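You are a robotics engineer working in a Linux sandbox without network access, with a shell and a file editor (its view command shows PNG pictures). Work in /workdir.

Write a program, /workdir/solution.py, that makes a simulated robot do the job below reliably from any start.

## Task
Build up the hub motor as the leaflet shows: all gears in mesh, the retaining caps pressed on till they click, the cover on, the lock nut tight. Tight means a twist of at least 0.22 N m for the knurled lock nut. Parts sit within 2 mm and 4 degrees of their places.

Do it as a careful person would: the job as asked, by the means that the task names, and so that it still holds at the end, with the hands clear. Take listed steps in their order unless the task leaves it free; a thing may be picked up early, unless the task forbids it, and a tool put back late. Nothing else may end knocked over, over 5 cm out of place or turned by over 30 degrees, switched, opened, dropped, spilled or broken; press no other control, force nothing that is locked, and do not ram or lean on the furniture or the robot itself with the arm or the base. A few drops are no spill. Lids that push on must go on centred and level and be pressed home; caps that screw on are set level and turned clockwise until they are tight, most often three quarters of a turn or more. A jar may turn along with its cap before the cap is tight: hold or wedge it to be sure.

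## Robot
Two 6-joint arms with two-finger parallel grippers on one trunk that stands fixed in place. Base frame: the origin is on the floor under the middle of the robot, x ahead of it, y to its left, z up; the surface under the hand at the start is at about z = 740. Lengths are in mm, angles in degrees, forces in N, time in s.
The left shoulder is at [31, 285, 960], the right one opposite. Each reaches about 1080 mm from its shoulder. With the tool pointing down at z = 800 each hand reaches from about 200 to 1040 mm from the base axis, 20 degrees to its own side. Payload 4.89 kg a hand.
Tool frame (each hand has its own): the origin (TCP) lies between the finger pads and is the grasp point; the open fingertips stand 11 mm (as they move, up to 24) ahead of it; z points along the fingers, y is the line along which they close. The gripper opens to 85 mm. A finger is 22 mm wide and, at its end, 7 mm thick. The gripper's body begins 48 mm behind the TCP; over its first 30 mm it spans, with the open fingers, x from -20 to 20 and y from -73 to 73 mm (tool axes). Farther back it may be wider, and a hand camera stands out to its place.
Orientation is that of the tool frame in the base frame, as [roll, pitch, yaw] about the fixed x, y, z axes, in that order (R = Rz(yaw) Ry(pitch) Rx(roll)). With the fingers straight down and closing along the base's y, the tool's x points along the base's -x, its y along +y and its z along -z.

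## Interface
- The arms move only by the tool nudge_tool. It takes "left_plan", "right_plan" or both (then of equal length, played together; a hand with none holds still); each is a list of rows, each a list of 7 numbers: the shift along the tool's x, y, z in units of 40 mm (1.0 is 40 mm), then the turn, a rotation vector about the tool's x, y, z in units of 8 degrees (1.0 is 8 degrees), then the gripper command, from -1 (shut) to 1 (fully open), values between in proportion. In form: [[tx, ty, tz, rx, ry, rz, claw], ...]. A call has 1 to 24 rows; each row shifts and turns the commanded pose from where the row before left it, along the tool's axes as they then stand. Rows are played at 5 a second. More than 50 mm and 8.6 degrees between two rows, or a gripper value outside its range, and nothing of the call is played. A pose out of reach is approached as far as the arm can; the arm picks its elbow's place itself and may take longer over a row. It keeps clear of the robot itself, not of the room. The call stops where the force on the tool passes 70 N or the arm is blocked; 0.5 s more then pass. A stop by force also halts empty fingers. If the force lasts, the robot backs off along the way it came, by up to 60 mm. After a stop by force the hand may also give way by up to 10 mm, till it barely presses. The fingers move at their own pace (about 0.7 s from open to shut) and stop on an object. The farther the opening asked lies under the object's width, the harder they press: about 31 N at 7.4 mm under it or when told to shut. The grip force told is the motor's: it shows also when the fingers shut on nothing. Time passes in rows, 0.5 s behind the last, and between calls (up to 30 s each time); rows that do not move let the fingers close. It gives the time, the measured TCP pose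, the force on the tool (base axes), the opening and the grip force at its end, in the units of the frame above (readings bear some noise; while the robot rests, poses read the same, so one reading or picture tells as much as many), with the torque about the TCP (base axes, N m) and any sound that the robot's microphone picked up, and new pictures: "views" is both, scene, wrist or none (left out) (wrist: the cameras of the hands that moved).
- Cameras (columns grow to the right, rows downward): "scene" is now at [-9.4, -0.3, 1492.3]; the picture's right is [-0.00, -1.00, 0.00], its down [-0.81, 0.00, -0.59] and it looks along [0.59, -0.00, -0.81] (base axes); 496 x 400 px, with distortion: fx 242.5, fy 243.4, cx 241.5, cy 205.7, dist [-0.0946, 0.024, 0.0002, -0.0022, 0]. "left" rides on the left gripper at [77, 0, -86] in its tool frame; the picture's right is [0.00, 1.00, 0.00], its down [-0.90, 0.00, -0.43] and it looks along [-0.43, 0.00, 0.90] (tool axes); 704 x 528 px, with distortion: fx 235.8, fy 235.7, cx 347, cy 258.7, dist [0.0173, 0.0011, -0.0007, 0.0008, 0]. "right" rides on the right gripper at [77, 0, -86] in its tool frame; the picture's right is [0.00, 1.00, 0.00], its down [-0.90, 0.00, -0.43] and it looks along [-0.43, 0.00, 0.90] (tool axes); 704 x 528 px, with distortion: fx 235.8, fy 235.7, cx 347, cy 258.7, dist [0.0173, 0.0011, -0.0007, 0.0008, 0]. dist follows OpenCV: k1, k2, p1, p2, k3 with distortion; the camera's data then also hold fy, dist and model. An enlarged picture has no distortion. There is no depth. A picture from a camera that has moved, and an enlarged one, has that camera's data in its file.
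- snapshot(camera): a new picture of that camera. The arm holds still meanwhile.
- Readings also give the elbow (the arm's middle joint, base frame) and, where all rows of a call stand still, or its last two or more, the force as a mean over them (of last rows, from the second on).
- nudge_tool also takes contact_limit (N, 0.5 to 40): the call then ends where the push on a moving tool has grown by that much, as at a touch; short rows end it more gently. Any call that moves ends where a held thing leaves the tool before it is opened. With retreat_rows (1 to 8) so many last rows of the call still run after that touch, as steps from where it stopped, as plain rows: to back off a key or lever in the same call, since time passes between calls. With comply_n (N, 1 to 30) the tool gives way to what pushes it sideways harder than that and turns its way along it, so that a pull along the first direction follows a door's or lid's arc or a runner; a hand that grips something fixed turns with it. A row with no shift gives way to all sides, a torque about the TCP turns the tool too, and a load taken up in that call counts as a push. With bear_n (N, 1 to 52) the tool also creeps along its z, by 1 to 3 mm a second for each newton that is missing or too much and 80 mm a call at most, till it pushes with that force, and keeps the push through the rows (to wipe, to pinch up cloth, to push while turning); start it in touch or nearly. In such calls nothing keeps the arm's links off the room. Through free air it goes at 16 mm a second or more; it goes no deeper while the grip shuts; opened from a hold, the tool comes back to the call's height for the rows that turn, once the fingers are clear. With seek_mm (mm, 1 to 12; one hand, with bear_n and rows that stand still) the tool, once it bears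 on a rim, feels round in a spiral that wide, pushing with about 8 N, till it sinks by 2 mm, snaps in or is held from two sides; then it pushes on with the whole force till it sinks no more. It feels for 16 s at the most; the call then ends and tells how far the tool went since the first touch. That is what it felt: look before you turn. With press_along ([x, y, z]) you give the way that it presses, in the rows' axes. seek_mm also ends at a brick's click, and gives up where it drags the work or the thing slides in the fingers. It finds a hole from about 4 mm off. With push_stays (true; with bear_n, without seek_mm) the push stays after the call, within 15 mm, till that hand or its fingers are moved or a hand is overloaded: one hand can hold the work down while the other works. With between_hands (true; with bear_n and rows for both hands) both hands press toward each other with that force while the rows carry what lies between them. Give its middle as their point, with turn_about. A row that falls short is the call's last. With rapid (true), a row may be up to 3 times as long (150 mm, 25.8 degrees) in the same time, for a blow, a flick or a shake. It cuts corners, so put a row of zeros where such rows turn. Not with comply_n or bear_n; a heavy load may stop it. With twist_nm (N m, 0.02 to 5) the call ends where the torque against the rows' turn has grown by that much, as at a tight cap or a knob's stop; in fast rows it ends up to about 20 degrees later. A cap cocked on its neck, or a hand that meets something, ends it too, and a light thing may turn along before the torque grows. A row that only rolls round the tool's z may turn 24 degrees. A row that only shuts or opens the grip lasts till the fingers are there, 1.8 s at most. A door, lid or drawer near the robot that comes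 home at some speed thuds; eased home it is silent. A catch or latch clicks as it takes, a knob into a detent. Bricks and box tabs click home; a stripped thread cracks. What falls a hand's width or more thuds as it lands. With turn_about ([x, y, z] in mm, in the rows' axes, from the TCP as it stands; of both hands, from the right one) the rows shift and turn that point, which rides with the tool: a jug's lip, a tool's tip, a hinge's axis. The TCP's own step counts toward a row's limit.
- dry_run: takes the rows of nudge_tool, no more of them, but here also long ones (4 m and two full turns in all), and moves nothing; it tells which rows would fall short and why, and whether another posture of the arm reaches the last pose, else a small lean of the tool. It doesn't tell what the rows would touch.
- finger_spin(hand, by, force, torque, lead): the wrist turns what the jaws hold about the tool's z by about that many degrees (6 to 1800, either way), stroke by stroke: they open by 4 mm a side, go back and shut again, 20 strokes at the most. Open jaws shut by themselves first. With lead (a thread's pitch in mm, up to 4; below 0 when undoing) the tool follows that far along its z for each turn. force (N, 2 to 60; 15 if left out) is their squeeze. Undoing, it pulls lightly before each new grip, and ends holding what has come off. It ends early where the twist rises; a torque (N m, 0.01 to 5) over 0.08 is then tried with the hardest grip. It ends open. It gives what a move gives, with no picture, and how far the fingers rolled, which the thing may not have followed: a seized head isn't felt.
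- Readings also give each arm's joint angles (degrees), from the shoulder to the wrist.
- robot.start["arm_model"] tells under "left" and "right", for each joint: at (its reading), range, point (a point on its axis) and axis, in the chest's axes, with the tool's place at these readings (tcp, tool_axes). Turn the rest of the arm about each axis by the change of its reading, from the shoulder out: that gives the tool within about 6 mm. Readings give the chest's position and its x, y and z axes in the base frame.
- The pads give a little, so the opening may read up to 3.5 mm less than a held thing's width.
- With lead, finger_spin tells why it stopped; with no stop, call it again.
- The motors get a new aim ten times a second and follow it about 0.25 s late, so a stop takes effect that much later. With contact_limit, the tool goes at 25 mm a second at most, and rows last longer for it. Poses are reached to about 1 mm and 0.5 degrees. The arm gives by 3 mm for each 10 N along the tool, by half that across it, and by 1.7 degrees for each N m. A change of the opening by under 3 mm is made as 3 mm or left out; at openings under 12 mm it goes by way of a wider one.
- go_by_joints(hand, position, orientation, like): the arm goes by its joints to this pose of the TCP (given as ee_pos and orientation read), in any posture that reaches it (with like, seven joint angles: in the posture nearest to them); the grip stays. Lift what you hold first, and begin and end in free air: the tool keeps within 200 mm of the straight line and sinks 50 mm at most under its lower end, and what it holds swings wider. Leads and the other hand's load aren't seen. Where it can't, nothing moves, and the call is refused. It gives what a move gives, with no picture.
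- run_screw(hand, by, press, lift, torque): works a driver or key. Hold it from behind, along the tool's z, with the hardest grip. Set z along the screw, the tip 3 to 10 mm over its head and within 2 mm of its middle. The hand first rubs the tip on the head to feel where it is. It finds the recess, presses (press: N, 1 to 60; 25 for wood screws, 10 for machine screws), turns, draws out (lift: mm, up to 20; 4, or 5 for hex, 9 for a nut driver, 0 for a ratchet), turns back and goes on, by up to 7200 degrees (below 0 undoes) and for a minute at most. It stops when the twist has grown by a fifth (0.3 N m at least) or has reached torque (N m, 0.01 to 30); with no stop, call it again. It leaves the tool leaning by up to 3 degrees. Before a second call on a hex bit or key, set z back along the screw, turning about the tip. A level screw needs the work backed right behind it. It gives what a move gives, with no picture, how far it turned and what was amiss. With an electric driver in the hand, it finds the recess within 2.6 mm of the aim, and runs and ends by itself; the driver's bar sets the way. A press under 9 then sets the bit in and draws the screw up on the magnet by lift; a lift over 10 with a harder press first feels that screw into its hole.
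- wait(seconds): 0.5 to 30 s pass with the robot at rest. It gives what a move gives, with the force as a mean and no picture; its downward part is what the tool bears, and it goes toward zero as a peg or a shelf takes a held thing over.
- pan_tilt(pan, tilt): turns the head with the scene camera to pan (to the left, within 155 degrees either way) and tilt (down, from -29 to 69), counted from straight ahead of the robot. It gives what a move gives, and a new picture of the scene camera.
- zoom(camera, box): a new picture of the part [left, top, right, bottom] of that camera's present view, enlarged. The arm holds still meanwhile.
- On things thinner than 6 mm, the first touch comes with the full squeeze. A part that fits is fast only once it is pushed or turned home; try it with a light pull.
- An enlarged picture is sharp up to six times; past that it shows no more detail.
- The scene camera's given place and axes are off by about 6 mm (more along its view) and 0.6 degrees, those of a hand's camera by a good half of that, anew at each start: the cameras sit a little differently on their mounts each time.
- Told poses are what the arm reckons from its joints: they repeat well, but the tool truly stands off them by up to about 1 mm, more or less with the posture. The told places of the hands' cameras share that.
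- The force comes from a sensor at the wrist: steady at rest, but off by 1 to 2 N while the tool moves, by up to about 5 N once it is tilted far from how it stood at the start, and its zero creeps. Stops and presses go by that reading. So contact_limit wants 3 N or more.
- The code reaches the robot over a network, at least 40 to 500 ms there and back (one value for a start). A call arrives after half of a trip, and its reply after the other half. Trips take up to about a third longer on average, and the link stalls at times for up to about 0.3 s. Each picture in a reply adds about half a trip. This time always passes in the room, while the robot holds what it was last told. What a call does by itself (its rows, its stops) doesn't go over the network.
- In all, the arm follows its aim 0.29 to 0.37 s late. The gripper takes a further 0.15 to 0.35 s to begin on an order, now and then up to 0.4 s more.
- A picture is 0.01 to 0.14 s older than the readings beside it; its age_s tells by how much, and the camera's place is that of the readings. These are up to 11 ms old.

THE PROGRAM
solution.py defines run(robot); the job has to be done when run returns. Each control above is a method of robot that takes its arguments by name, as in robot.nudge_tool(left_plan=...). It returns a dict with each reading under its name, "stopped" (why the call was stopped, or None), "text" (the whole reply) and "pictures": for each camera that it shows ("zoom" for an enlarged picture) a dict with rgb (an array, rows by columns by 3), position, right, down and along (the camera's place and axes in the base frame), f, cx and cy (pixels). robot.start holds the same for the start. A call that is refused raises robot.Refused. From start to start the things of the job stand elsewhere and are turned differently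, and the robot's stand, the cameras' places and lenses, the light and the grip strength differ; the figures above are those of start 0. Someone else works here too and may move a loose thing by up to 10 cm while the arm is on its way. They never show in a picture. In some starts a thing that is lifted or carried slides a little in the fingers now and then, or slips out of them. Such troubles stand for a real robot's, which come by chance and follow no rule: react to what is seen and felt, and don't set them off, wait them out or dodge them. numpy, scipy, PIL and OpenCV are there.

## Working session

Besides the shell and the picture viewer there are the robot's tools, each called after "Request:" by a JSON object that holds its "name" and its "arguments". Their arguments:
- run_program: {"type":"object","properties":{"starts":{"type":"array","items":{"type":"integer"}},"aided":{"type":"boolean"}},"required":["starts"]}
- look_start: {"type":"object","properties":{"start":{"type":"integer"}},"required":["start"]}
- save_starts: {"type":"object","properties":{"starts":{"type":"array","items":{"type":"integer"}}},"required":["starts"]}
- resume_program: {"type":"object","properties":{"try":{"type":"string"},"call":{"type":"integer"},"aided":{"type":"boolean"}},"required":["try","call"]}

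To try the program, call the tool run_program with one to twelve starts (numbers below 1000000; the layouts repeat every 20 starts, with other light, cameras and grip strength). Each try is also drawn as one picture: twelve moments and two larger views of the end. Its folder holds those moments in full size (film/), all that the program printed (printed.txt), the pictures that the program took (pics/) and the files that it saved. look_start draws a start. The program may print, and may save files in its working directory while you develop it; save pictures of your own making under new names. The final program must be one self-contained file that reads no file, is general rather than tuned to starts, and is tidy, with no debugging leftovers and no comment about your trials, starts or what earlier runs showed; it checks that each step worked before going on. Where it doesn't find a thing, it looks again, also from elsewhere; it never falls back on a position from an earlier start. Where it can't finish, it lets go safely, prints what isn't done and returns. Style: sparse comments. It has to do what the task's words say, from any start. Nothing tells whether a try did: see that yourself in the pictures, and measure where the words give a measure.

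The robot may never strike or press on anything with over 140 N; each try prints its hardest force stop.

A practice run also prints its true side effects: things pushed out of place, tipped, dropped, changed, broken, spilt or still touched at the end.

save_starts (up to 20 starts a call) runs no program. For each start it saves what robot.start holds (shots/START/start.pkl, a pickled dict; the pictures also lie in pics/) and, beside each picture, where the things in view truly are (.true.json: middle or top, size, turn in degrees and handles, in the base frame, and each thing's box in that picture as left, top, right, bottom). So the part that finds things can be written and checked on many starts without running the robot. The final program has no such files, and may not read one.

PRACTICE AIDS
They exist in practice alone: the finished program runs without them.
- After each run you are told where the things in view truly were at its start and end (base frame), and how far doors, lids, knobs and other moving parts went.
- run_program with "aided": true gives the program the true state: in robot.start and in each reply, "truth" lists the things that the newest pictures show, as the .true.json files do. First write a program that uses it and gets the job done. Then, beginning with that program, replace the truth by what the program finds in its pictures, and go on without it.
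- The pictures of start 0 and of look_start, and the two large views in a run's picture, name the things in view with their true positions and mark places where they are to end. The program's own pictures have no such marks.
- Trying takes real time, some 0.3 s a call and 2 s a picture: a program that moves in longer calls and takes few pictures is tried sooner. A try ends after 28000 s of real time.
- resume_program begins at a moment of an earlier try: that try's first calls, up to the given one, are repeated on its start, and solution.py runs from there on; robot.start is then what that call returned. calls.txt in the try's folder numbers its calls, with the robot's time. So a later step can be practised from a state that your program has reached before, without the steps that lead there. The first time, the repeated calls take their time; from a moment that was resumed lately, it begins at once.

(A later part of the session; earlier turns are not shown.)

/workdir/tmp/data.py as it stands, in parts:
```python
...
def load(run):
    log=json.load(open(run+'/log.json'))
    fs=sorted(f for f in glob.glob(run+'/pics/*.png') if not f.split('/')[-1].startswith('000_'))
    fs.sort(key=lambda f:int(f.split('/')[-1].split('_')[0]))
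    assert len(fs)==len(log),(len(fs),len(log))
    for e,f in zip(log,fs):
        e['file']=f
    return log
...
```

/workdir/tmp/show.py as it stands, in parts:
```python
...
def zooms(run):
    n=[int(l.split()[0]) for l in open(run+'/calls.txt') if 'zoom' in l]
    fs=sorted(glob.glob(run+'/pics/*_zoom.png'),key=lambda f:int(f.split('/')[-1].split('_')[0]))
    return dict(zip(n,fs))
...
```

```bash
cd /workdir && sed -n 820,1200p solution.py
```

```text
        self.last_arm, self.ring_phase, self.sun_phase, self.tried = None, 0.0, 0.0, []

    def grasp_yaw(self, arm, seen, top, liked):
        hull = hand_hull(seen.part.width + 14)

        def merit(yaw):
            points = grasp_point(seen.part, top, down(yaw)) - arm.table * UP + hull @ down(yaw).T
            return min(self.gaps(points, seen).min(), self.leaflet_gap(points), 14) - abs(yaw - liked) / 40

        return max((y for y in liked + np.arange(-300, 300, 5) if abs(y - arm.neutral(top)) < 160), key=merit)

    def pick(self, part, goal, liked):
        """Takes such a part from the table; None if that fails."""
        for turn in (0, 0, 50, -50, 100):
            seen = self.find(part, goal)
            if not seen:
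                break
            arm = self.nearest_arm(seen.xy)
            top = np.r_[seen.xy, arm.table + part.height]
            yaw = self.grasp_yaw(arm, seen, top, liked + turn)
            arm.grip(part.width + 14)
            self.travel(arm, grasp_point(part, top, down(yaw)) + 32 * UP, yaw)
            view = arm.look(top, part.r + 16)
            pose = measure(view, part, top, 8, part.slack)
            self.misses.append(seen)
            if pose.support < 0.45 or part is CAP and upside_down(view, pose.top):
                continue
            top = np.r_[pose.top[:2], top[2]]
            if part.teeth:  # so that the pads lie on teeth and do not wedge between them
                pitch = 360 / part.teeth.n
                yaw += wrap(pose.phase + (part is not RING) * pitch / 2 - 90 - yaw, pitch)
            grasp = grasp_point(part, top, down(yaw))
            arm.move(grasp + 18 * UP, yaw, settle=1)
            if arm.move(grasp, step=3, contact_limit=5):
                arm.grip(0)
                if abs(arm.opening - part.width + 0.5) < 2.5:
                    hold = Hold(arm, part, top)
                    if hold.support > 0.4 and abs(hold.offset[0]) < 6:
                        self.sightings = [s for s in self.sightings if s is not seen]
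                        self.misses = [m for m in self.misses if apart(m, seen)]
                        arm.held_width, arm.heard = arm.opening, ''
                        return hold
                arm.grip(part.width + 14)
        return None

    def carry(self, hold, seat, pin, yaw):
        """Takes the part low over the table and round the hub, then up and over its place."""
        arm, part = hold.arm, hold.part
        start, away = hold.top, hold.top - arm.hub
        radius, turn = part.r + 112, 0 if pin is None else wrap(pin - bearing_of(away))
        turn = turn - np.clip(turn, -40, 40)
        if not turn:
            radius = min(radius, np.linalg.norm(away[:2]))
        corners = arm.hub + radius * rays(bearing_of(away) + np.linspace(0, turn, 1 + int(np.ceil(abs(turn) / 35))))
        stops = np.r_[[start], corners] * [1, 1, 0]
        way = np.concatenate([np.linspace(a, b, 2 + int(np.linalg.norm(b - a) / 8)) for a, b in zip(stops, stops[1:])])
        body = np.r_[hand_hull(part.width) @ arm.rot.T + arm.pos - start + part.height * UP, part.r * circle(24)]
        swept = (way[:, None] + body).reshape(-1, 3)
        low = next((h for h in range(27, 130, 3) if self.gaps(swept + h * UP).min() > 7), 130)
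        high = arm.hub[2] + (AXLE_H if pin is None else PIN_H) + 8 + part.height
        hold.trail = [(np.r_[p[:2], arm.table + low + part.height], arm.yaw) for p in stops]
        hold.trail.append((np.r_[stops[-1, :2], max(high, hold.trail[0][0][2])], arm.yaw))
        for top, facing in hold.trail:
            hold.bring(top, facing, step=20)
        hold.bring(top, yaw, settle=1)
        if not hold.check():
            return False
        hold.bring(top, yaw)
        hold.bring(np.r_[seat[:2], top[2]], yaw, step=15)
        return True

    def put_back(self, hold):
        """Returns a part along the way it came and lets go of it."""
        arm, origin = hold.arm, hold.origin
        hold.bring(np.r_[hold.top[:2], hold.trail[-1][0][2] + 6], arm.yaw, step=5, contact_limit=12)
        for top, facing in hold.trail[::-1]:
            hold.bring(top + 6 * UP, facing, step=20)
        hold.lower(origin[2] - 8, 5)
        arm.grip(hold.part.width + 14)
        self.sightings.append(Sighting(hold.part, origin[:2], 1.0))

    def stray_grasp(self, arm, part, middle, axis):
        """The TCP, yaw and pitch to take a part at any tilt with, and the pitch to lay it down with."""
        hull, options = hand_hull(part.width + 7), []
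        hull = np.concatenate([hull - back * UP for back in (0, 15, 30)])
        stray = Sighting(part, middle[:2], 1.0)
        tried = [(yaw, pitch) for place, yaw, pitch in self.tried if np.linalg.norm(place - middle) < 5]
        beneath = any(s.part is not part and s.score > 0.6 and not apart(s, stray) for s in self.sightings)
        for yaw in arm.neutral(middle) + np.arange(-160, 161, 8):
            skew, tilt = abs(rays(yaw + 90) @ axis), np.degrees(np.arctan2(rays(yaw) @ axis, axis[2]))
            for pitch in range(-30, 61, 15) if skew < 0.22 else ():
                rot, upright = down(yaw) @ pitched(pitch), wrap(pitch - tilt)
                lay = np.clip(upright, -35, 55)
                for aside, short in product((-7, -3.5, 0, 3.5, 7), range(0, part.depth - 3, 3)):
                    tcp = grasp_point(part, middle + part.height / 2 * axis, rot, axis) + rot @ [aside, 0, -short]
                    points = tcp - arm.table * UP + hull @ rot.T
                    room = np.minimum(self.gaps(points, None if beneath else stray), points[:, 2])
                    crowding = np.log(np.exp(-room).sum() + np.exp(-self.leaflet_gap(points)) + 0.1) * 2.5
                    awkward = (8 * skew + abs(aside) / 4 + short / 2 + max(0, abs(upright - lay) - 25) / 8
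                               + max(0, pitch - 30) / 15 + min(abs(upright), 90) * part.r / 400
                               + sum(3 * (abs(wrap(yaw - y)) < 20 and pitch == p) for y, p in tried))
                    options.append((crowding + awkward + arm.overreach(tcp, rot) / 3, tcp, yaw, pitch, lay))
        return min(options, key=lambda option: option[0])[1:]

    def free_spot(self, arm, part, lay):
        """A place with room for the part, and for the hand at this pitch."""
        hull = hand_hull(part.width + 10) - tips(part.width) * UP

        def merit(spot):
            points = spot + np.r_[hull @ (down(arm.neutral(spot)) @ pitched(lay)).T, part.r * circle(16), [0 * UP]]
            return min(self.gaps(points).min(), self.leaflet_gap(points), 50) - abs(arm.distance(spot) - 560) / 10

        spots = np.concatenate([self.hub * [1, 1, 0] + r * circle(24) for r in (170, 210, 250, 290)])
        return max((spot for spot in spots if spot[0] > 380), key=merit)

    def lay_flat(self, arm, part, middle, axis):
        """Moves a part to a free spot, as upright as the hand can; where it ends and its axis, or None."""
        tcp, yaw, pitch, lay = self.stray_grasp(arm, part, middle, axis)
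        self.tried.append((middle, yaw, pitch))
        before = tcp - 30 * (down(yaw) @ pitched(pitch))[:, 2]
        arm.grip(part.width + 7)
        self.travel(arm, np.r_[before[:2], arm.table + TRAVEL], yaw, pitched(pitch))
        if arm.move(before, step=5, settle=1, contact_limit=6):
            arm.move(tcp, yaw, pitched(pitch), step=2, contact_limit=5)
        if np.linalg.norm(arm.pos - tcp) < 7:
            arm.grip(0)
        if not -4 < arm.opening - part.width < 3:
            arm.grip(part.width + 7)
            arm.move(arm.pos + before - tcp, step=5, contact_limit=15)
            return None
        offset, axis = arm.rot.T @ (middle - arm.pos), arm.rot.T @ axis
        arm.held_width = arm.opening
        with suppress(Lost):
            if not arm.rise(arm.hub[2] + AXLE_H + part.r + 40, step=5, contact_limit=20):
                arm.move(tcp, step=5, contact_limit=5)
                arm.grip(part.width + 7)
                return None
            self.sightings = [s for s in self.sightings if s.part is not part or np.linalg.norm(s.xy - middle[:2]) > 25]
            spot = self.free_spot(arm, part, lay)
            rot = down(arm.neutral(spot)) @ pitched(lay)
            pos = spot + (arm.table + half_height(part, rot @ axis)) * UP - rot @ offset
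            self.travel(arm, pos + 30 * UP, arm.neutral(spot), pitched(lay))
            arm.move(pos - 6 * UP, step=2, contact_limit=5)
        arm.grip(part.width + 10)
        return (arm.pos + arm.rot @ offset)[:2], arm.rot @ axis

    def recover(self, part, xy, taken=()):
        """Looks for such a part lying in any way near a place, and leaves it flat on the table; True if so."""
        taken, failures, expected = list(taken), 0, None
        for _ in range(8):
            arm = self.nearest_arm(xy)
            found = self.spot_stray(arm, part, xy, taken)
            if not found:
                break
            middle, axis = found
            if expected is not None and abs(axis[2]) < 0.5 and axis @ expected < 0:
                axis = -axis
            flat = axis[2] > 0.95 and abs(middle[2] - arm.table - part.height / 2) < 3.5
            if flat and self.misses_at(part, middle[:2]) < 2:
                self.sightings.append(Sighting(part, middle[:2], 1.0))
                return True
            laid = self.lay_flat(arm, part, middle, axis)
            failures += not laid
            if laid:
                xy, expected = laid
            elif failures % 3 == 0:
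                taken.append(middle)
        return False

    def search(self, part):
        """Looks for a part that cannot be picked up as usual, wherever something doubtful was seen."""
        doubtful = [m for m in self.misses[::-1] if m.part is part] + [Sighting(ODDMENT, self.hub[:2], 0)]
        doubtful += sorted(self.sightings, key=lambda s: (s.part is not part, s.score))
        places = []
        for s in doubtful:
            if len(places) < 12 and all(np.linalg.norm(s.xy - xy) > 50 for xy in places):
                places.append(s.xy)
        if not any(self.recover(part, xy) for xy in places):
            raise Trouble(f'no {part.name} was found that could be picked up')

    def look_in(self, arm, turn=0):
        """A view of the hub from between two pins."""
        yaw = arm.turn_near(self.pins[0] + 60, arm.hub, 120)
        self.travel(arm, arm.hub + 95 * UP, arm.turn_near(yaw + turn, arm.hub))
        arm.grip(85)
        return arm.look(arm.hub + 12 * UP, 70)

    def not_seen(self, arm, steps, raised=0):
        """Those steps whose part is not seen in its place, or so much over it, from any side."""
        for turn in (0, 105, -105):
            if steps:
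                view = self.look_in(arm, turn)
                steps = {step for step in steps if not shows(view, step[0], self.seat(arm.hub, *step) + raised * UP)}
        return steps

    def read_teeth(self, arm):
        view = self.look_in(arm)
        self.ring_phase = refine(view, RING, arm.hub + RING.height * UP, UP, 0).phase
        self.sun_phase = tooth_phase(view, SUN.teeth, arm.hub + SUN.height * UP, np.eye(3))

    def mesh_yaws(self, hold, pin, yaw):
        """The yaws near this one at which a planet's teeth fit into the sun gear and into the ring gear."""
        ring = yaw + wrap(pin - (66 * (pin - self.ring_phase) / 360 + 0.5) * 15 - hold.phase - yaw, 15)
        sun = ring + wrap(pin + (18 * (pin - self.sun_phase) / 360 + 0.5) * 15 - hold.phase - ring, 15)
        return ring if any(part is PLANET for part, _ in self.fitted) else sun, ring

    def insert(self, hold, seat, pin, yaw):
        """Lowers the part into its place; True once it is far enough in to be let go."""
        part = hold.part
        over = seat + (part.entry + 5) * UP
        for _ in range(4):
            hold.bring(over, yaw, step=8, settle=2, contact_limit=10)
            if not hold.check():
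                return False
            if part is PLANET:
                first, yaw = self.mesh_yaws(hold, pin, yaw)
                hold.aim(over, first)
                if not hold.sink(seat[2] + 15):
                    continue
                hold.aim(np.r_[seat[:2], hold.top[2]], yaw)
            else:
                hold.aim(over, yaw)
            if hold.sink(seat[2] + part.release):
                return True
        return False

    def leave_ring(self, arm):
        """Draws the fingers off the ring gear, whose teeth may cling to them."""
        low, yaw = arm.pos, arm.yaw
        for opening in (14, 22, 28):
            arm.grip(opening)
            for swing in (4, -4, 0) if opening > 14 else ():
                arm.move(low, yaw + swing, settle=1)
            arm.rise(low[2] + 20, step=5)
            arm.grip(0)
            if arm.opening < 3:
                return
            arm.move(low, yaw, step=2, contact_limit=7)
        arm.grip(28)
        raise Trouble('the ring gear does not come off the fingers')

    def feel(self, arm, top, opening, force, yaw):
        """Sets the fingertips on a point and presses with this force; returns how high over it they end."""
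        goal = top + tips(opening) * UP
        arm.grip(opening)
        if not (arm.move(np.r_[goal[:2], arm.pos[2]], yaw, step=5, contact_limit=10)
                and arm.move(np.r_[goal[:2], min(arm.pos[2], goal[2] + 14)], step=4, contact_limit=5)):
            return np.inf
        if arm.move(goal + 4 * UP, step=2, contact_limit=4) and arm.move(goal - 4 * UP, step=1, contact_limit=4):
            return -np.inf
        if force:
            arm.play(arm.still(10), bear_n=force)
        return arm.pos[2] - goal[2]

    def press_ring(self, arm, seat, yaw):
        """Presses the ring gear down in three places, and in from where it rides on the lip; True once level."""
        for _ in range(3):
            level = True
            for way in rays(self.pins + 60):
                arm.rise(seat[2] + tips(0) + 16)
                height = self.feel(arm, seat + 53 * way, 0, 10, yaw)
                level = level and abs(height) < 0.7
                if 0.7 <= height < 4:
                    arm.move(arm.pos - 2 * way, step=0.5, bear_n=10)
            if level:
                return True
        return False

    def press_home(self, arm, part, seat, yaw):
        """Presses a part that was let go into its place; True if it is felt to sit there."""
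        if part is RING:
            return self.press_ring(arm, seat, yaw)
        opening = {SUN: 15, BEARING: 11, PLANET: 25, CAP: 0, COVER: 17, NUT: 17}[part]
        forces = {SUN: (0, 12, 20), PLANET: (0, 12, 20), CAP: (35, 45)}.get(part, (12, 20))
        for force in forces:
            arm.rise(seat[2] + part.release + tips(0) + 8, step=10)
            if -1.5 < self.feel(arm, seat, opening, force, yaw) < 0.8 and (part is not CAP or 'snap' in arm.heard):
                return True
        return False

    def tighten(self, arm, seat):
        """Spins the nut down till it withstands the twist, then wrings it on for a margin; True if it did."""
        height = NUT.release
        for _ in range(8):
            arm.grip(NUT.width + 12)
            arm.move(grasp_point(NUT, seat + height * UP, down(0)), arm.yaw, step=3, contact_limit=10)
            reply = arm.read(self.robot.finger_spin(hand=arm.side, by=900, lead=NUT_PITCH, torque=NUT_SNUG, force=20))
            height = max(0, height - NUT_PITCH * reply.get('fingers rolled', 0) / 360)
            if reply['stopped'] and height < 1.5:
                break
        if not reply['stopped']:
            return False
        arm.grip(NUT.width + 12)
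        for _ in range(12):
            arm.move(grasp_point(NUT, seat - UP, down(0)), arm.neutral(seat) + 48, settle=2)
            if arm.wring(NUT_LIMIT):
                break
        return True

    def place(self, hold, k, yaw):
        """Puts a held part in its place and checks it; one that does not sit there goes back to the table."""
        arm, part = hold.arm, hold.part
        seat, pin = self.seat(arm.hub, part, k), None if k is None else self.pins[k]
        try:
            if not (self.carry(hold, seat, pin, yaw) and self.insert(hold, seat, pin, yaw)):
                self.put_back(hold)
                return
            if part is RING:
                self.leave_ring(arm)
            else:
                arm.grip(part.width + 5)
            there, xy = True, seat[:2]
        except Lost:
            xy = hold.top[:2]
            arm.grip(part.width + 5)
            arm.rise(arm.pos[2] + 20, step=5)
            there = (np.linalg.norm(xy - seat[:2]) < 15
                     and not self.not_seen(arm, {(part, k)}, part.release * (part in (CAP, NUT))))
        if there and (part is not NUT or self.tighten(arm, seat)) and self.press_home(arm, part, seat, yaw):
            self.fitted.add((part, k))
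            self.fitted -= self.not_seen(arm, {step for step in self.fitted if step[0] is part})
            if (part, k) in self.fitted:
                return
        others = [np.r_[s.xy, arm.table + part.height / 2] for s in self.sightings if s.part is part]
        if not self.recover(part, xy, others) and 20 < np.linalg.norm(xy - self.hub[:2]) < 90 + part.r:
            self.recover(part, self.hub[:2], others)

    def fit(self, part, k):
        """One go at a step."""
        yaw = self.pins[0] + 30 * (part is RING) if k is None else wrap(self.pins[k], 180)
        aside = 0 if k is None else 130 * rays(self.pins[k])
        if part is PLANET:
            self.read_teeth(self.last_arm)
        hold = self.pick(part, (self.hub + aside)[:2], yaw)
        if hold:
            self.last_arm = hold.arm
            self.place(hold, k, yaw)
        else:
            self.search(part)

    def steps_left(self):
        return [step for step in STEPS if step not in self.fitted]

    def assemble(self):
        self.find_hub()
        for arm in self.arms:
            self.learn_hub(arm)
            for dx in (-130, 120):
                self.survey(arm, self.hub[:2] + [dx, 200 * arm.sign], 320)
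        goes = Counter()
        while self.steps_left():
            part, k = self.steps_left()[0]
            goes[part, k] += 1
            if goes[part, k] > 10:
                raise Trouble(f'the {part.name} could not be put in')
            self.fit(part, k)

    def leave(self):
        """Puts down what is still held and takes both hands away."""
        for arm in sorted(self.arms, key=lambda a: a.pos[2]):
            with suppress(Lost, self.robot.Refused):
                if arm.held_width:
                    arm.move(np.r_[arm.pos[:2], TABLE_Z], step=3, contact_limit=5)
                    arm.grip(arm.opening + 10)
            with suppress(self.robot.Refused):
                self.park(arm)


def run(robot):
    job = Job(robot)
    try:
        job.assemble()
        print('The hub motor is built up.')
    except Exception as trouble:
        missing = ', '.join(part.name for part, _ in job.steps_left())
        print(f'Not finished: {trouble}. Still to be fitted: {missing}.')
    job.leave()
```

Request:
{"name": "run_program", "arguments": {"starts": [160,161,162,163,164,165,166,167,168,169,170,171]}}

```text
start 160: the program ran to its end; ended at 1285 s after 647 calls; force stops 0; side effects: none; picture: runs/036_start160/film.png
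truly, at the start (base frame, mm): ring gear middle [424.0, 107.0, 746.0], turned -1.0 degrees; sun gear middle [438.0, 304.0, 749.0], turned 56.0 degrees; ball bearing middle [674.0, 48.0, 746.0], turned 105.0 degrees; planet gear middle [661.0, -352.0, 747.0], turned -86.0 degrees; ball bearing middle [431.0, 14.0, 746.0], turned -29.0 degrees; planet gear middle [722.0, -102.0, 747.0], turned -79.0 degrees; ball bearing middle [417.0, -95.0, 746.0], turned 53.0 degrees; planet gear middle [696.0, -30.0, 747.0], turned 156.0 degrees; side cover middle [690.0, 166.0, 760.0], turned -89.0 degrees; retaining cap middle [499.0, -309.0, 744.0], turned 130.0 degrees; retaining cap middle [563.0, -135.0, 744.0], turned -41.0 degrees; retaining cap middle [698.0, -267.0, 744.0], turned -16.0 degrees; knurled lock nut middle [460.0, 384.0, 746.0], turned 40.0 degrees; leaflet middle [870.0, -40.0, 873.0], turned -90.0 degrees
truly, at the end (base frame, mm): ring gear middle [556.0, 0.0, 808.0], turned 49.0 degrees; sun gear middle [556.0, 0.0, 811.0], turned 60.0 degrees; ball bearing middle [587.0, 0.0, 808.0], turned 104.0 degrees; planet gear middle [540.0, -27.0, 809.0], turned -82.0 degrees; ball bearing middle [540.0, 27.0, 808.0], turned -52.0 degrees; planet gear middle [540.0, 27.0, 809.0], turned -82.0 degrees; ball bearing middle [540.0, -27.0, 808.0], turned 53.0 degrees; planet gear middle [588.0, 0.0, 809.0], turned 173.0 degrees; side cover middle [556.0, 0.0, 825.0], turned -89.0 degrees; retaining cap middle [540.0, 27.0, 821.0], turned 131.0 degrees; retaining cap middle [588.0, 0.0, 821.0], turned 13.0 degrees; retaining cap middle [540.0, -27.0, 821.0], turned -17.0 degrees; knurled lock nut middle [556.0, 0.0, 852.0], turned 13.0 degrees; battery cell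 middle [541.0, -720.0, 781.0], turned -90.0 degrees; battery cell middle [591.0, -720.0, 781.0], turned -90.0 degrees; battery cell middle [541.0, -770.0, 781.0], turned -90.0 degrees
The hub motor is built up.

start 161: the program ran to its end; ended at 1391 s after 700 calls; force stops 0; side effects: none; picture: runs/036_start161/film.png
truly, at the start (base frame, mm): ring gear middle [479.0, 21.0, 746.0], turned -107.0 degrees; sun gear middle [601.0, 221.0, 749.0], turned 173.0 degrees; ball bearing middle [723.0, -218.0, 746.0], turned -124.0 degrees; planet gear middle [799.0, 5.0, 747.0], turned 97.0 degrees; ball bearing middle [717.0, -290.0, 746.0], turned 143.0 degrees; planet gear middle [786.0, -232.0, 747.0], turned 57.0 degrees; ball bearing middle [768.0, -386.0, 746.0], turned 19.0 degrees; planet gear middle [542.0, -203.0, 747.0], turned -110.0 degrees; side cover middle [767.0, 163.0, 760.0], turned -68.0 degrees; retaining cap middle [481.0, -274.0, 744.0], turned 79.0 degrees; retaining cap middle [497.0, -383.0, 744.0], turned -157.0 degrees; retaining cap middle [782.0, -66.0, 744.0], turned -27.0 degrees; knurled lock nut middle [666.0, 307.0, 746.0], turned -170.0 degrees
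truly, at the end (base frame, mm): ring gear middle [656.0, -50.0, 808.0], turned -110.0 degrees; sun gear middle [656.0, -50.0, 811.0], turned -179.0 degrees; ball bearing middle [640.0, -23.0, 808.0], turned -122.0 degrees; planet gear middle [687.0, -50.0, 809.0], turned 96.0 degrees; ball bearing middle [640.0, -77.0, 808.0], turned 142.0 degrees; planet gear middle [640.0, -77.0, 809.0], turned 49.0 degrees; ball bearing middle [687.0, -50.0, 808.0], turned 19.0 degrees; planet gear middle [641.0, -22.0, 809.0], turned -114.0 degrees; side cover middle [656.0, -50.0, 825.0], turned -67.0 degrees; retaining cap middle [640.0, -23.0, 821.0], turned 79.0 degrees; retaining cap middle [640.0, -77.0, 821.0], turned -156.0 degrees; retaining cap middle [688.0, -50.0, 821.0], turned 3.0 degrees; knurled lock nut middle [656.0, -50.0, 852.0], turned 174.0 degrees
The hub motor is built up.

start 162: the program ran to its end; ended at 1679 s after 700 calls; force stops 0; side effects: none; picture: runs/036_start162/film.png
truly, at the start (base frame, mm): ring gear middle [454.0, 121.0, 746.0], turned 80.0 degrees; sun gear middle [709.0, 40.0, 749.0], turned 143.0 degrees; ball bearing middle [502.0, -344.0, 746.0], turned 32.0 degrees; planet gear middle [373.0, -151.0, 747.0], turned -4.0 degrees; ball bearing middle [681.0, -39.0, 746.0], turned -68.0 degrees; planet gear middle [473.0, -277.0, 747.0], turned 89.0 degrees; ball bearing middle [496.0, -141.0, 746.0], turned -16.0 degrees; planet gear middle [590.0, -158.0, 747.0], turned 26.0 degrees; side cover middle [746.0, 298.0, 760.0], turned -143.0 degrees; retaining cap middle [653.0, -237.0, 744.0], turned 48.0 degrees; retaining cap middle [650.0, -136.0, 744.0], turned -108.0 degrees; retaining cap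 middle [697.0, -298.0, 744.0], turned -142.0 degrees; knurled lock nut middle [358.0, 244.0, 746.0], turned 20.0 degrees
truly, at the end (base frame, mm): ring gear middle [556.0, 0.0, 808.0], turned 115.0 degrees; sun gear middle [556.0, 0.0, 811.0], turned 139.0 degrees; planet gear middle [540.0, 27.0, 809.0], turned -8.0 degrees; ball bearing middle [587.0, 0.0, 808.0], turned -64.0 degrees; ball bearing middle [540.0, 27.0, 808.0], turned -15.0 degrees; planet gear middle [587.0, 0.0, 809.0], turned 24.0 degrees; side cover middle [556.0, 0.0, 825.0], turned -143.0 degrees; retaining cap middle [540.0, 27.0, 821.0], turned 47.0 degrees; retaining cap middle [587.0, 0.0, 821.0], turned -107.0 degrees; retaining cap middle [540.0, -27.0, 822.0], turned -143.0 degrees; knurled lock nut middle [556.0, 0.0, 852.0], turned 1.0 degrees; battery cell middle [541.0, -720.0, 781.0], turned -90.0 degrees; battery cell middle [591.0, -720.0, 781.0], turned -90.0 degrees; battery cell middle [541.0, -770.0, 781.0], turned -90.0 degrees; battery cell middle [591.0, -770.0, 781.0], turned -90.0 degrees
The hub motor is built up.

start 163: the program ran to its end; ended at 1552 s after 663 calls; force stops 0; side effects: none; picture: runs/036_start163/film.png
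truly, at the start (base frame, mm): ring gear middle [549.0, 60.0, 746.0], turned -100.0 degrees; sun gear middle [654.0, 198.0, 749.0], turned -77.0 degrees; ball bearing middle [366.0, -86.0, 746.0], turned -148.0 degrees; planet gear middle [428.0, -31.0, 747.0], turned -67.0 degrees; ball bearing middle [515.0, -468.0, 746.0], turned -25.0 degrees; planet gear middle [680.0, -438.0, 747.0], turned -152.0 degrees; ball bearing middle [680.0, -131.0, 746.0], turned 91.0 degrees; planet gear middle [648.0, -231.0, 747.0], turned -71.0 degrees; side cover middle [375.0, 143.0, 760.0], turned -19.0 degrees; retaining cap middle [682.0, 22.0, 744.0], turned -150.0 degrees; retaining cap middle [393.0, -301.0, 744.0], turned 31.0 degrees; retaining cap middle [455.0, -223.0, 744.0], turned 20.0 degrees; knurled lock nut middle [676.0, 96.0, 746.0], turned 103.0 degrees; leaflet middle [878.0, -150.0, 873.0], turned -90.0 degrees
truly, at the end (base frame, mm): ring gear middle [556.0, -100.0, 808.0], turned -122.0 degrees; sun gear middle [556.0, -100.0, 811.0], turned -91.0 degrees; ball bearing middle [540.0, -73.0, 808.0], turned -144.0 degrees; planet gear middle [540.0, -73.0, 809.0], turned -60.0 degrees; planet gear middle [540.0, -127.0, 809.0], turned -149.0 degrees; ball bearing middle [587.0, -100.0, 808.0], turned 83.0 degrees; planet gear middle [587.0, -100.0, 809.0], turned -60.0 degrees; side cover middle [556.0, -100.0, 825.0], turned -19.0 degrees; retaining cap middle [588.0, -100.0, 821.0], turned -150.0 degrees; retaining cap middle [540.0, -127.0, 821.0], turned 31.0 degrees; retaining cap middle [540.0, -73.0, 821.0], turned 38.0 degrees; knurled lock nut middle [556.0, -100.0, 852.0], turned 78.0 degrees
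The hub motor is built up.

start 164: the program ran to its end; ended at 1338 s after 653 calls; force stops 0; side effects: none; picture: runs/036_start164/film.png
truly, at the start (base frame, mm): ring gear middle [428.0, 6.0, 746.0], turned 149.0 degrees; sun gear middle [360.0, 171.0, 749.0], turned 25.0 degrees; ball bearing middle [736.0, -160.0, 746.0], turned -44.0 degrees; planet gear middle [719.0, -4.0, 747.0], turned -66.0 degrees; ball bearing middle [638.0, -373.0, 746.0], turned -172.0 degrees; planet gear middle [681.0, -222.0, 747.0], turned 160.0 degrees; ball bearing middle [687.0, -133.0, 746.0], turned -93.0 degrees; planet gear middle [770.0, -305.0, 747.0], turned -8.0 degrees; side cover middle [717.0, 112.0, 760.0], turned -82.0 degrees; retaining cap middle [692.0, -304.0, 744.0], turned -69.0 degrees; retaining cap middle [491.0, -423.0, 744.0], turned -126.0 degrees; retaining cap middle [587.0, -241.0, 744.0], turned 103.0 degrees; knurled lock nut middle [582.0, 289.0, 746.0], turned -122.0 degrees; leaflet middle [920.0, -90.0, 873.0], turned -90.0 degrees
truly, at the end (base frame, mm): ring gear middle [606.0, -50.0, 808.0], turned 147.0 degrees; sun gear middle [606.0, -50.0, 811.0], turned 20.0 degrees; ball bearing middle [590.0, -23.0, 808.0], turned -46.0 degrees; planet gear middle [638.0, -50.0, 809.0], turned -68.0 degrees; ball bearing middle [590.0, -77.0, 808.0], turned -176.0 degrees; planet gear middle [590.0, -23.0, 809.0], turned 157.0 degrees; ball bearing middle [638.0, -50.0, 808.0], turned -51.0 degrees; planet gear middle [590.0, -78.0, 809.0], turned -8.0 degrees; side cover middle [607.0, -50.0, 825.0], turned -82.0 degrees; retaining cap middle [590.0, -23.0, 821.0], turned -67.0 degrees; retaining cap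 middle [590.0, -77.0, 821.0], turned -127.0 degrees; retaining cap middle [638.0, -50.0, 821.0], turned 103.0 degrees; knurled lock nut middle [606.0, -50.0, 852.0], turned -148.0 degrees; battery cell middle [591.0, -770.0, 781.0], turned -90.0 degrees
The hub motor is built up.

start 165: the program ran to its end; ended at 1296 s after 645 calls; force stops 0; side effects: none; picture: runs/036_start165/film.png
truly, at the start (base frame, mm): ring gear middle [517.0, 60.0, 746.0], turned 151.0 degrees; sun gear middle [617.0, 190.0, 749.0], turned 60.0 degrees; ball bearing middle [758.0, -189.0, 746.0], turned 103.0 degrees; planet gear middle [680.0, -301.0, 747.0], turned -66.0 degrees; ball bearing middle [587.0, -234.0, 746.0], turned -168.0 degrees; planet gear middle [800.0, -18.0, 747.0], turned 157.0 degrees; ball bearing middle [656.0, -157.0, 746.0], turned 37.0 degrees; planet gear middle [756.0, -387.0, 747.0], turned 26.0 degrees; side cover middle [761.0, 179.0, 760.0], turned -178.0 degrees; retaining cap middle [784.0, -332.0, 744.0], turned 0.0 degrees; retaining cap middle [498.0, -343.0, 744.0], turned 119.0 degrees; retaining cap middle [555.0, -305.0, 744.0], turned -120.0 degrees; knurled lock nut middle [551.0, 217.0, 746.0], turned -129.0 degrees; battery cell middle [641.0, -770.0, 781.0], turned -90.0 degrees; battery cell middle [691.0, -770.0, 781.0], turned -90.0 degrees
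truly, at the end (base frame, mm): ring gear middle [656.0, -50.0, 808.0], turned 169.0 degrees; sun gear middle [656.0, -50.0, 811.0], turned 57.0 degrees; ball bearing middle [688.0, -50.0, 808.0], turned 101.0 degrees; planet gear middle [641.0, -22.0, 809.0], turned -67.0 degrees; ball bearing middle [640.0, -22.0, 808.0], turned -169.0 degrees; planet gear middle [688.0, -50.0, 809.0], turned 159.0 degrees; ball bearing middle [640.0, -77.0, 808.0], turned 8.0 degrees; planet gear middle [640.0, -77.0, 809.0], turned 23.0 degrees; side cover middle [657.0, -50.0, 825.0], turned -178.0 degrees; retaining cap middle [688.0, -50.0, 821.0], turned 0.0 degrees; retaining cap middle [640.0, -77.0, 821.0], turned 119.0 degrees; retaining cap middle [640.0, -22.0, 821.0], turned -118.0 degrees; knurled lock nut middle [656.0, -50.0, 852.0], turned 149.0 degrees
The hub motor is built up.

start 166: the program ran to its end; ended at 1367 s after 676 calls; force stops 0; side effects: none; picture: runs/036_start166/film.png
truly, at the start (base frame, mm): ring gear middle [308.0, 177.0, 746.0], turned -64.0 degrees; sun gear middle [451.0, 301.0, 749.0], turned -12.0 degrees; ball bearing middle [506.0, -88.0, 746.0], turned -66.0 degrees; planet gear middle [385.0, -204.0, 747.0], turned 24.0 degrees; ball bearing middle [613.0, -266.0, 746.0], turned -67.0 degrees; planet gear middle [709.0, -156.0, 747.0], turned -126.0 degrees; ball bearing middle [619.0, -174.0, 746.0], turned -123.0 degrees; planet gear middle [594.0, -72.0, 747.0], turned -100.0 degrees; side cover middle [751.0, 408.0, 760.0], turned -178.0 degrees; retaining cap middle [701.0, -57.0, 744.0], turned 145.0 degrees; retaining cap middle [696.0, 10.0, 744.0], turned 131.0 degrees; retaining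 cap middle [685.0, 168.0, 744.0], turned -2.0 degrees; knurled lock nut middle [591.0, -12.0, 746.0], turned -162.0 degrees; leaflet middle [870.0, 60.0, 873.0], turned -90.0 degrees
truly, at the end (base frame, mm): sun gear middle [556.0, 100.0, 811.0], turned -23.0 degrees; ball bearing middle [587.0, 100.0, 808.0], turned -65.0 degrees; planet gear middle [540.0, 127.0, 809.0], turned -127.0 degrees; ball bearing middle [540.0, 73.0, 808.0], turned -125.0 degrees; planet gear middle [588.0, 100.0, 809.0], turned -64.0 degrees; side cover middle [556.0, 100.0, 825.0], turned -178.0 degrees; retaining cap middle [540.0, 73.0, 821.0], turned 144.0 degrees; retaining cap middle [540.0, 127.0, 821.0], turned 131.0 degrees; retaining cap middle [587.0, 100.0, 821.0], turned -10.0 degrees; knurled lock nut middle [556.0, 100.0, 852.0], turned 97.0 degrees; battery cell middle [541.0, -620.0, 781.0], turned -90.0 degrees; battery cell middle [591.0, -620.0, 781.0], turned -90.0 degrees; battery cell middle [541.0, -670.0, 781.0], turned -90.0 degrees; battery cell middle [591.0, -670.0, 781.0], turned -90.0 degrees; cell block middle [566.0, -670.0, 752.0], turned -90.0 degrees; battery cell middle [541.0, -720.0, 781.0], turned -90.0 degrees
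The hub motor is built up.

start 167: the program ran to its end; ended at 1371 s after 647 calls; force stops 0; side effects: none; picture: runs/036_start167/film.png
truly, at the start (base frame, mm): ring gear middle [403.0, 177.0, 746.0], turned 9.0 degrees; sun gear middle [646.0, 109.0, 749.0], turned 153.0 degrees; ball bearing middle [452.0, 62.0, 746.0], turned -8.0 degrees; planet gear middle [647.0, -197.0, 747.0], turned -79.0 degrees; ball bearing middle [700.0, -292.0, 746.0], turned -122.0 degrees; planet gear middle [755.0, -229.0, 747.0], turned -101.0 degrees; ball bearing middle [721.0, -101.0, 746.0], turned 97.0 degrees; planet gear middle [451.0, -204.0, 747.0], turned 32.0 degrees; side cover middle [746.0, 231.0, 760.0], turned 74.0 degrees; retaining cap middle [446.0, -132.0, 744.0], turned 80.0 degrees; retaining cap middle [779.0, -334.0, 744.0], turned -123.0 degrees; retaining cap middle [503.0, -407.0, 744.0], turned -75.0 degrees; knurled lock nut middle [702.0, 60.0, 746.0], turned 10.0 degrees
truly, at the end (base frame, mm): ring gear middle [606.0, -50.0, 808.0], turned 11.0 degrees; sun gear middle [606.0, -50.0, 811.0], turned 160.0 degrees; ball bearing middle [590.0, -23.0, 808.0], turned -10.0 degrees; planet gear middle [637.0, -50.0, 809.0], turned -67.0 degrees; ball bearing middle [590.0, -77.0, 808.0], turned -124.0 degrees; planet gear middle [590.0, -23.0, 809.0], turned -98.0 degrees; ball bearing middle [637.0, -50.0, 808.0], turned 99.0 degrees; planet gear middle [591.0, -77.0, 809.0], turned 37.0 degrees; side cover middle [606.0, -50.0, 825.0], turned 74.0 degrees; retaining cap middle [590.0, -23.0, 821.0], turned 80.0 degrees; retaining cap middle [638.0, -50.0, 821.0], turned -124.0 degrees; knurled lock nut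 middle [606.0, -50.0, 852.0], turned -19.0 degrees; battery cell middle [591.0, -770.0, 781.0], turned -90.0 degrees
The hub motor is built up.

start 168: the program ran to its end; ended at 1371 s after 652 calls; force stops 0; side effects: none; picture: runs/036_start168/film.png
truly, at the start (base frame, mm): ring gear middle [440.0, 208.0, 746.0], turned 108.0 degrees; sun gear middle [496.0, 375.0, 749.0], turned 16.0 degrees; ball bearing middle [588.0, -247.0, 746.0], turned -122.0 degrees; planet gear middle [643.0, -158.0, 747.0], turned 99.0 degrees; ball bearing middle [790.0, -285.0, 746.0], turned 165.0 degrees; planet gear middle [717.0, -68.0, 747.0], turned -99.0 degrees; ball bearing middle [629.0, -98.0, 746.0], turned -34.0 degrees; planet gear middle [692.0, 81.0, 747.0], turned 82.0 degrees; side cover middle [667.0, 243.0, 760.0], turned -105.0 degrees; retaining cap middle [495.0, -111.0, 744.0], turned 58.0 degrees; retaining cap middle [540.0, -162.0, 744.0], turned -148.0 degrees; retaining cap middle [570.0, -101.0, 744.0], turned 72.0 degrees; knurled lock nut middle [650.0, 375.0, 746.0], turned 85.0 degrees; leaflet middle [881.0, 0.0, 873.0], turned -90.0 degrees
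truly, at the end (base frame, mm): ring gear middle [556.0, 50.0, 808.0], turned 136.0 degrees; sun gear middle [556.0, 50.0, 811.0], turned 19.0 degrees; ball bearing middle [540.0, 23.0, 808.0], turned -128.0 degrees; planet gear middle [540.0, 77.0, 809.0], turned 97.0 degrees; ball bearing middle [587.0, 50.0, 808.0], turned 154.0 degrees; planet gear middle [540.0, 22.0, 809.0], turned -98.0 degrees; ball bearing middle [540.0, 77.0, 808.0], turned -50.0 degrees; planet gear middle [587.0, 50.0, 809.0], turned 82.0 degrees; side cover middle [556.0, 50.0, 825.0], turned -105.0 degrees; retaining cap middle [540.0, 77.0, 821.0], turned 59.0 degrees; retaining cap middle [540.0, 23.0, 821.0], turned -146.0 degrees; retaining cap middle [588.0, 50.0, 821.0], turned 73.0 degrees; knurled lock nut middle [556.0, 50.0, 852.0], turned 57.0 degrees; battery cell middle [541.0, -670.0, 781.0], turned -90.0 degrees; battery cell middle [591.0, -670.0, 781.0], turned -90.0 degrees; battery cell middle [541.0, -720.0, 781.0], turned -90.0 degrees
The hub motor is built up.

start 169: the program ran to its end; ended at 1500 s after 684 calls; force stops 0; side effects: none; picture: runs/036_start169/film.png
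truly, at the start (base frame, mm): ring gear middle [486.0, 271.0, 746.0], turned -142.0 degrees; sun gear middle [621.0, 228.0, 749.0], turned 35.0 degrees; ball bearing middle [376.0, -17.0, 746.0], turned 78.0 degrees; planet gear middle [684.0, -207.0, 747.0], turned -147.0 degrees; ball bearing middle [622.0, -208.0, 746.0], turned -139.0 degrees; planet gear middle [389.0, 79.0, 747.0], turned 135.0 degrees; ball bearing middle [442.0, 143.0, 746.0], turned 91.0 degrees; planet gear middle [705.0, 24.0, 747.0], turned 147.0 degrees; side cover middle [640.0, 454.0, 760.0], turned -26.0 degrees; retaining cap middle [716.0, 83.0, 744.0], turned -71.0 degrees; retaining cap middle [465.0, -304.0, 744.0], turned 98.0 degrees; retaining cap middle [711.0, -149.0, 744.0], turned -165.0 degrees; knurled lock nut middle [661.0, 287.0, 746.0], turned 179.0 degrees; leaflet middle [873.0, 4.0, 873.0], turned -89.0 degrees
truly, at the end (base frame, mm): ring gear middle [556.0, 51.0, 808.0], turned -142.0 degrees; sun gear middle [556.0, 50.0, 811.0], turned 41.0 degrees; ball bearing middle [540.0, 77.0, 808.0], turned 74.0 degrees; planet gear middle [540.0, 23.0, 809.0], turned -145.0 degrees; ball bearing middle [540.0, 23.0, 808.0], turned -148.0 degrees; planet gear middle [541.0, 77.0, 809.0], turned 141.0 degrees; ball bearing middle [587.0, 50.0, 808.0], turned 166.0 degrees; planet gear middle [588.0, 50.0, 809.0], turned 112.0 degrees; side cover middle [556.0, 50.0, 825.0], turned -26.0 degrees; retaining cap middle [587.0, 50.0, 821.0], turned -71.0 degrees; retaining cap middle [540.0, 77.0, 821.0], turned -167.0 degrees; knurled lock nut middle [556.0, 50.0, 852.0], turned 158.0 degrees; battery cell middle [541.0, -670.0, 781.0], turned -90.0 degrees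; battery cell middle [591.0, -670.0, 781.0], turned -90.0 degrees; battery cell middle [541.0, -720.0, 781.0], turned -90.0 degrees; battery cell middle [591.0, -720.0, 781.0], turned -90.0 degrees
The hub motor is built up.

start 170: the program ran to its end; ended at 1368 s after 648 calls; force stops 0; side effects: none; picture: runs/036_start170/film.png
truly, at the start (base frame, mm): ring gear middle [385.0, 73.0, 746.0], turned -7.0 degrees; sun gear middle [663.0, 131.0, 749.0], turned -120.0 degrees; ball bearing middle [386.0, -75.0, 746.0], turned -48.0 degrees; planet gear middle [409.0, -255.0, 747.0], turned 123.0 degrees; ball bearing middle [665.0, -243.0, 746.0], turned -107.0 degrees; planet gear middle [649.0, -172.0, 747.0], turned -47.0 degrees; ball bearing middle [479.0, -170.0, 746.0], turned -50.0 degrees; planet gear middle [694.0, 42.0, 747.0], turned -114.0 degrees; side cover middle [644.0, 258.0, 760.0], turned -14.0 degrees; retaining cap middle [338.0, -99.0, 744.0], turned -5.0 degrees; retaining cap middle [598.0, -233.0, 744.0], turned 160.0 degrees; retaining cap middle [704.0, -316.0, 744.0], turned -103.0 degrees; knurled lock nut middle [792.0, 345.0, 746.0], turned -44.0 degrees
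truly, at the end (base frame, mm): ring gear middle [556.0, 50.0, 808.0], turned -6.0 degrees; sun gear middle [556.0, 50.0, 811.0], turned -120.0 degrees; ball bearing middle [540.0, 77.0, 808.0], turned -94.0 degrees; planet gear middle [540.0, 22.0, 809.0], turned 126.0 degrees; ball bearing middle [588.0, 50.0, 808.0], turned -105.0 degrees; planet gear middle [541.0, 77.0, 809.0], turned -54.0 degrees; ball bearing middle [540.0, 23.0, 808.0], turned -48.0 degrees; planet gear middle [588.0, 50.0, 809.0], turned -113.0 degrees; side cover middle [557.0, 50.0, 825.0], turned -14.0 degrees; retaining cap middle [540.0, 77.0, 821.0], turned -4.0 degrees; retaining cap middle [587.0, 50.0, 821.0], turned 161.0 degrees; retaining cap middle [540.0, 23.0, 821.0], turned -104.0 degrees; knurled lock nut middle [556.0, 50.0, 852.0], turned -65.0 degrees; battery cell middle [541.0, -670.0, 781.0], turned -90.0 degrees; battery cell middle [591.0, -670.0, 781.0], turned -90.0 degrees; battery cell middle [541.0, -720.0, 781.0], turned -90.0 degrees
The hub motor is built up.

start 171: the program ran to its end; ended at 1406 s after 714 calls; force stops 0; side effects: none; picture: runs/036_start171/film.png
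truly, at the start (base frame, mm): ring gear middle [578.0, 112.0, 746.0], turned 19.0 degrees; sun gear middle [701.0, 317.0, 749.0], turned 72.0 degrees; ball bearing middle [751.0, -337.0, 746.0], turned -21.0 degrees; planet gear middle [494.0, -204.0, 747.0], turned 55.0 degrees; ball bearing middle [752.0, -260.0, 746.0], turned -151.0 degrees; planet gear middle [611.0, -151.0, 747.0], turned 163.0 degrees; ball bearing middle [590.0, -215.0, 746.0], turned 20.0 degrees; planet gear middle [766.0, -32.0, 747.0], turned -44.0 degrees; side cover middle [764.0, 155.0, 760.0], turned -111.0 degrees; retaining cap middle [485.0, 6.0, 744.0], turned -43.0 degrees; retaining cap middle [751.0, -165.0, 744.0], turned -86.0 degrees; retaining cap middle [367.0, -277.0, 744.0], turned 155.0 degrees; knurled lock nut middle [534.0, 282.0, 746.0], turned -33.0 degrees
truly, at the end (base frame, mm): ring gear middle [606.0, -50.0, 808.0], turned -6.0 degrees; sun gear middle [606.0, -50.0, 811.0], turned 80.0 degrees; ball bearing middle [590.0, -77.0, 808.0], turned -19.0 degrees; ball bearing middle [638.0, -50.0, 808.0], turned -151.0 degrees; ball bearing middle [590.0, -23.0, 808.0], turned 22.0 degrees; planet gear middle [638.0, -50.0, 809.0], turned -38.0 degrees; side cover middle [606.0, -50.0, 825.0], turned -111.0 degrees; retaining cap middle [590.0, -77.0, 821.0], turned -43.0 degrees; retaining cap middle [638.0, -50.0, 821.0], turned -85.0 degrees; knurled lock nut middle [606.0, -50.0, 852.0], turned -107.0 degrees; battery cell middle [591.0, -770.0, 781.0], turned -90.0 degrees
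The hub motor is built up.
```

```bash
cd /workdir && cat tmp/precover.py; echo ----; cat tmp/show.py; echo ----; ls runs/036_start171 | head; ls runs/036_start171/pics | wc -l; tail -150 runs/036_start171/calls.txt | cut -c1-170 | head -110
```

```text
import sys,re,glob
sys.path[:0]=['dev','tmp']
import cv2,numpy as np
from show import zooms
ims=[]
for run in sorted(glob.glob('runs/'+sys.argv[1])):
    Z=zooms(run); c=[int(re.match(r'#(\d+)',l)[1]) for l in open(run+'/log.txt') if 'inspect retaining' in l][-1]
    im=cv2.resize(cv2.imread(Z[c])[:, 88:616],(400,400)); cv2.putText(im,run.split('start')[1],(5,25),0,0.8,(255,255,255),2); ims.append(im)
while len(ims)%4: ims.append(0*ims[0])
cv2.imwrite('tmp/a.png',np.vstack([np.hstack(ims[i:i+4]) for i in range(0,len(ims),4)]))
----
import sys,re,glob,cv2,numpy as np
def zooms(run):
    n=[int(l.split()[0]) for l in open(run+'/calls.txt') if 'zoom' in l]
    fs=sorted(glob.glob(run+'/pics/*_zoom.png'),key=lambda f:int(f.split('/')[-1].split('_')[0]))
    return dict(zip(n,fs))
if __name__=='__main__':
    cols=int(sys.argv[1]); sc=float(sys.argv[2]); ims=[]
    for a in sys.argv[3:]:
        if not a.replace('-','').isdigit(): run='runs/'+a; Z=zooms(run); continue
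        ks=[k for k in Z if int(a.split('-')[0])<=k<=int(a.split('-')[-1])] or [max(k for k in Z if k<=int(a.split('-')[0]))]
        for k in ks:
            im=cv2.resize(cv2.imread(Z[k]),(int(704*sc),int(528*sc)),interpolation=cv2.INTER_AREA)
            cv2.putText(im,f'{run[5:]} #{k}',(4,14),0,0.45,(0,255,255),1); ims.append(im)
    while len(ims)%cols: ims.append(ims[0]*0)
    cv2.imwrite('tmp/a.png',np.vstack([np.hstack(ims[i:i+cols]) for i in range(0,len(ims),cols)]))
----
calls.txt
film
film.png
pics
printed.txt
solution.py
244
565 857.3 s nudge_tool
566 859.1 s nudge_tool
567 864.2 s nudge_tool
568 866.2 s nudge_tool
569 867.5 s nudge_tool
570 869.4 s nudge_tool
571 870.3 s nudge_tool
572 871.1 s nudge_tool
573 872.1 s nudge_tool
574 874.3 s nudge_tool
575 877.0 s nudge_tool
576 878.1 s nudge_tool
577 880.4 s nudge_tool
578 881.8 s nudge_tool
579 883.9 s nudge_tool
580 884.0 s zoom
581 884.9 s nudge_tool
582 888.0 s nudge_tool
583 888.1 s zoom
584 890.3 s nudge_tool
585 891.2 s nudge_tool
586 893.3 s nudge_tool
587 893.3 s zoom
588 894.6 s nudge_tool
589 896.6 s nudge_tool
590 898.5 s nudge_tool
591 898.6 s zoom
592 899.8 s nudge_tool
593 902.5 s nudge_tool
594 904.2 s nudge_tool
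595 905.7 s nudge_tool
596 907.0 s nudge_tool
597 912.2 s nudge_tool
598 914.1 s nudge_tool
599 914.4 s zoom
600 918.1 s nudge_tool
601 918.2 s zoom
602 921.9 s nudge_tool
603 922.0 s zoom
604 925.7 s nudge_tool
605 925.8 s zoom
606 941.3 s nudge_tool
607 941.4 s zoom
608 943.4 s nudge_tool
609 944.3 s nudge_tool
610 945.1 s nudge_tool
611 947.2 s nudge_tool
612 947.3 s zoom
613 948.5 s nudge_tool
614 950.4 s nudge_tool
615 952.2 s nudge_tool
616 952.3 s zoom
617 953.5 s nudge_tool
618 954.8 s nudge_tool
619 956.5 s nudge_tool
620 957.6 s nudge_tool
621 957.6 s zoom
622 958.6 s nudge_tool
623 961.1 s nudge_tool
624 962.4 s nudge_tool
625 962.4 s zoom
626 963.8 s nudge_tool
627 966.1 s nudge_tool
628 967.8 s nudge_tool
629 969.5 s nudge_tool
630 971.1 s nudge_tool
631 972.0 s nudge_tool
632 1028.0 s finger_spin
633 1029.3 s nudge_tool
634 1030.2 s nudge_tool
635 1094.4 s finger_spin
636 1095.7 s nudge_tool
637 1096.5 s nudge_tool
638 1146.5 s finger_spin
639 1147.8 s nudge_tool
640 1150.3 s nudge_tool
641 1152.0 s nudge_tool
642 1159.4 s nudge_tool
643 1164.9 s nudge_tool
644 1166.6 s nudge_tool
645 1170.0 s nudge_tool
646 1171.8 s nudge_tool
647 1178.5 s nudge_tool
648 1184.0 s nudge_tool
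649 1185.5 s nudge_tool
650 1189.1 s nudge_tool
651 1190.8 s nudge_tool
652 1197.9 s nudge_tool
653 1203.3 s nudge_tool
654 1205.0 s nudge_tool
655 1208.5 s nudge_tool
656 1210.2 s nudge_tool
657 1216.0 s nudge_tool
658 1221.5 s nudge_tool
659 1223.3 s nudge_tool
660 1226.8 s nudge_tool
661 1228.6 s nudge_tool
662 1236.1 s nudge_tool
663 1241.5 s nudge_tool
664 1243.4 s nudge_tool
665 1246.9 s nudge_tool
666 1248.8 s nudge_tool
667 1256.2 s nudge_tool
668 1261.7 s nudge_tool
669 1263.4 s nudge_tool
670 1266.8 s nudge_tool
671 1268.5 s nudge_tool
672 1275.6 s nudge_tool
673 1281.1 s nudge_tool
674 1282.8 s nudge_tool
```

```bash
cd /workdir && cat > tmp/precover2.py <<'EOF'
import sys,glob,json
sys.path[:0]=['tmp']
import cv2,numpy as np
from show import zooms
ims=[]
for run in sorted(glob.glob('runs/'+sys.argv[1])):
    Z=zooms(run)
    look=[c for c,f in Z.items() if abs(json.load(open(f[:-4]+'.json'))['position'][2]-983)<3]
    groups=[]
    for c in look:
        if groups and c-groups[-1][-1]<8: groups[-1].append(c)
        else: groups.append([c])
    def gold(c):
        im=cv2.imread(Z[c]).astype(float)[150:380,230:480]; b,g,r=np.moveaxis(np.log(im+10),-1,0)
        return ((g-b)>0.55).mean()
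    c=[g[0] for g in groups if gold(g[0])>0.01][-1]
    print(run,[g for g in groups[-4:]],c)
    im=cv2.resize(cv2.imread(Z[c])[:, 88:616],(400,400)); cv2.putText(im,run.split('start')[1],(5,25),0,0.8,(255,255,255),2); ims.append(im)
while len(ims)%4: ims.append(0*ims[0])
cv2.imwrite('tmp/a.png',np.vstack([np.hstack(ims[i:i+4]) for i in range(0,len(ims),4)]))
EOF
python3 tmp/precover2.py '036_*'
```

```text
runs/036_start160 [[462], [499], [538], [644]] 499
runs/036_start161 [[517], [553], [589], [697]] 553
runs/036_start162 [[466], [503], [540], [697]] 503
runs/036_start163 [[483], [519], [555], [660]] 519
runs/036_start164 [[472], [508], [545], [650]] 508
runs/036_start165 [[463], [499], [537], [642]] 499
runs/036_start166 [[492], [530], [567], [673]] 530
runs/036_start167 [[501], [540], [556], [644]] 501
runs/036_start168 [[472], [508], [544], [649]] 508
runs/036_start169 [[505], [540], [576], [681]] 540
runs/036_start170 [[464], [501], [538], [645]] 501
runs/036_start171 [[500], [544], [580], [711]] 544
```

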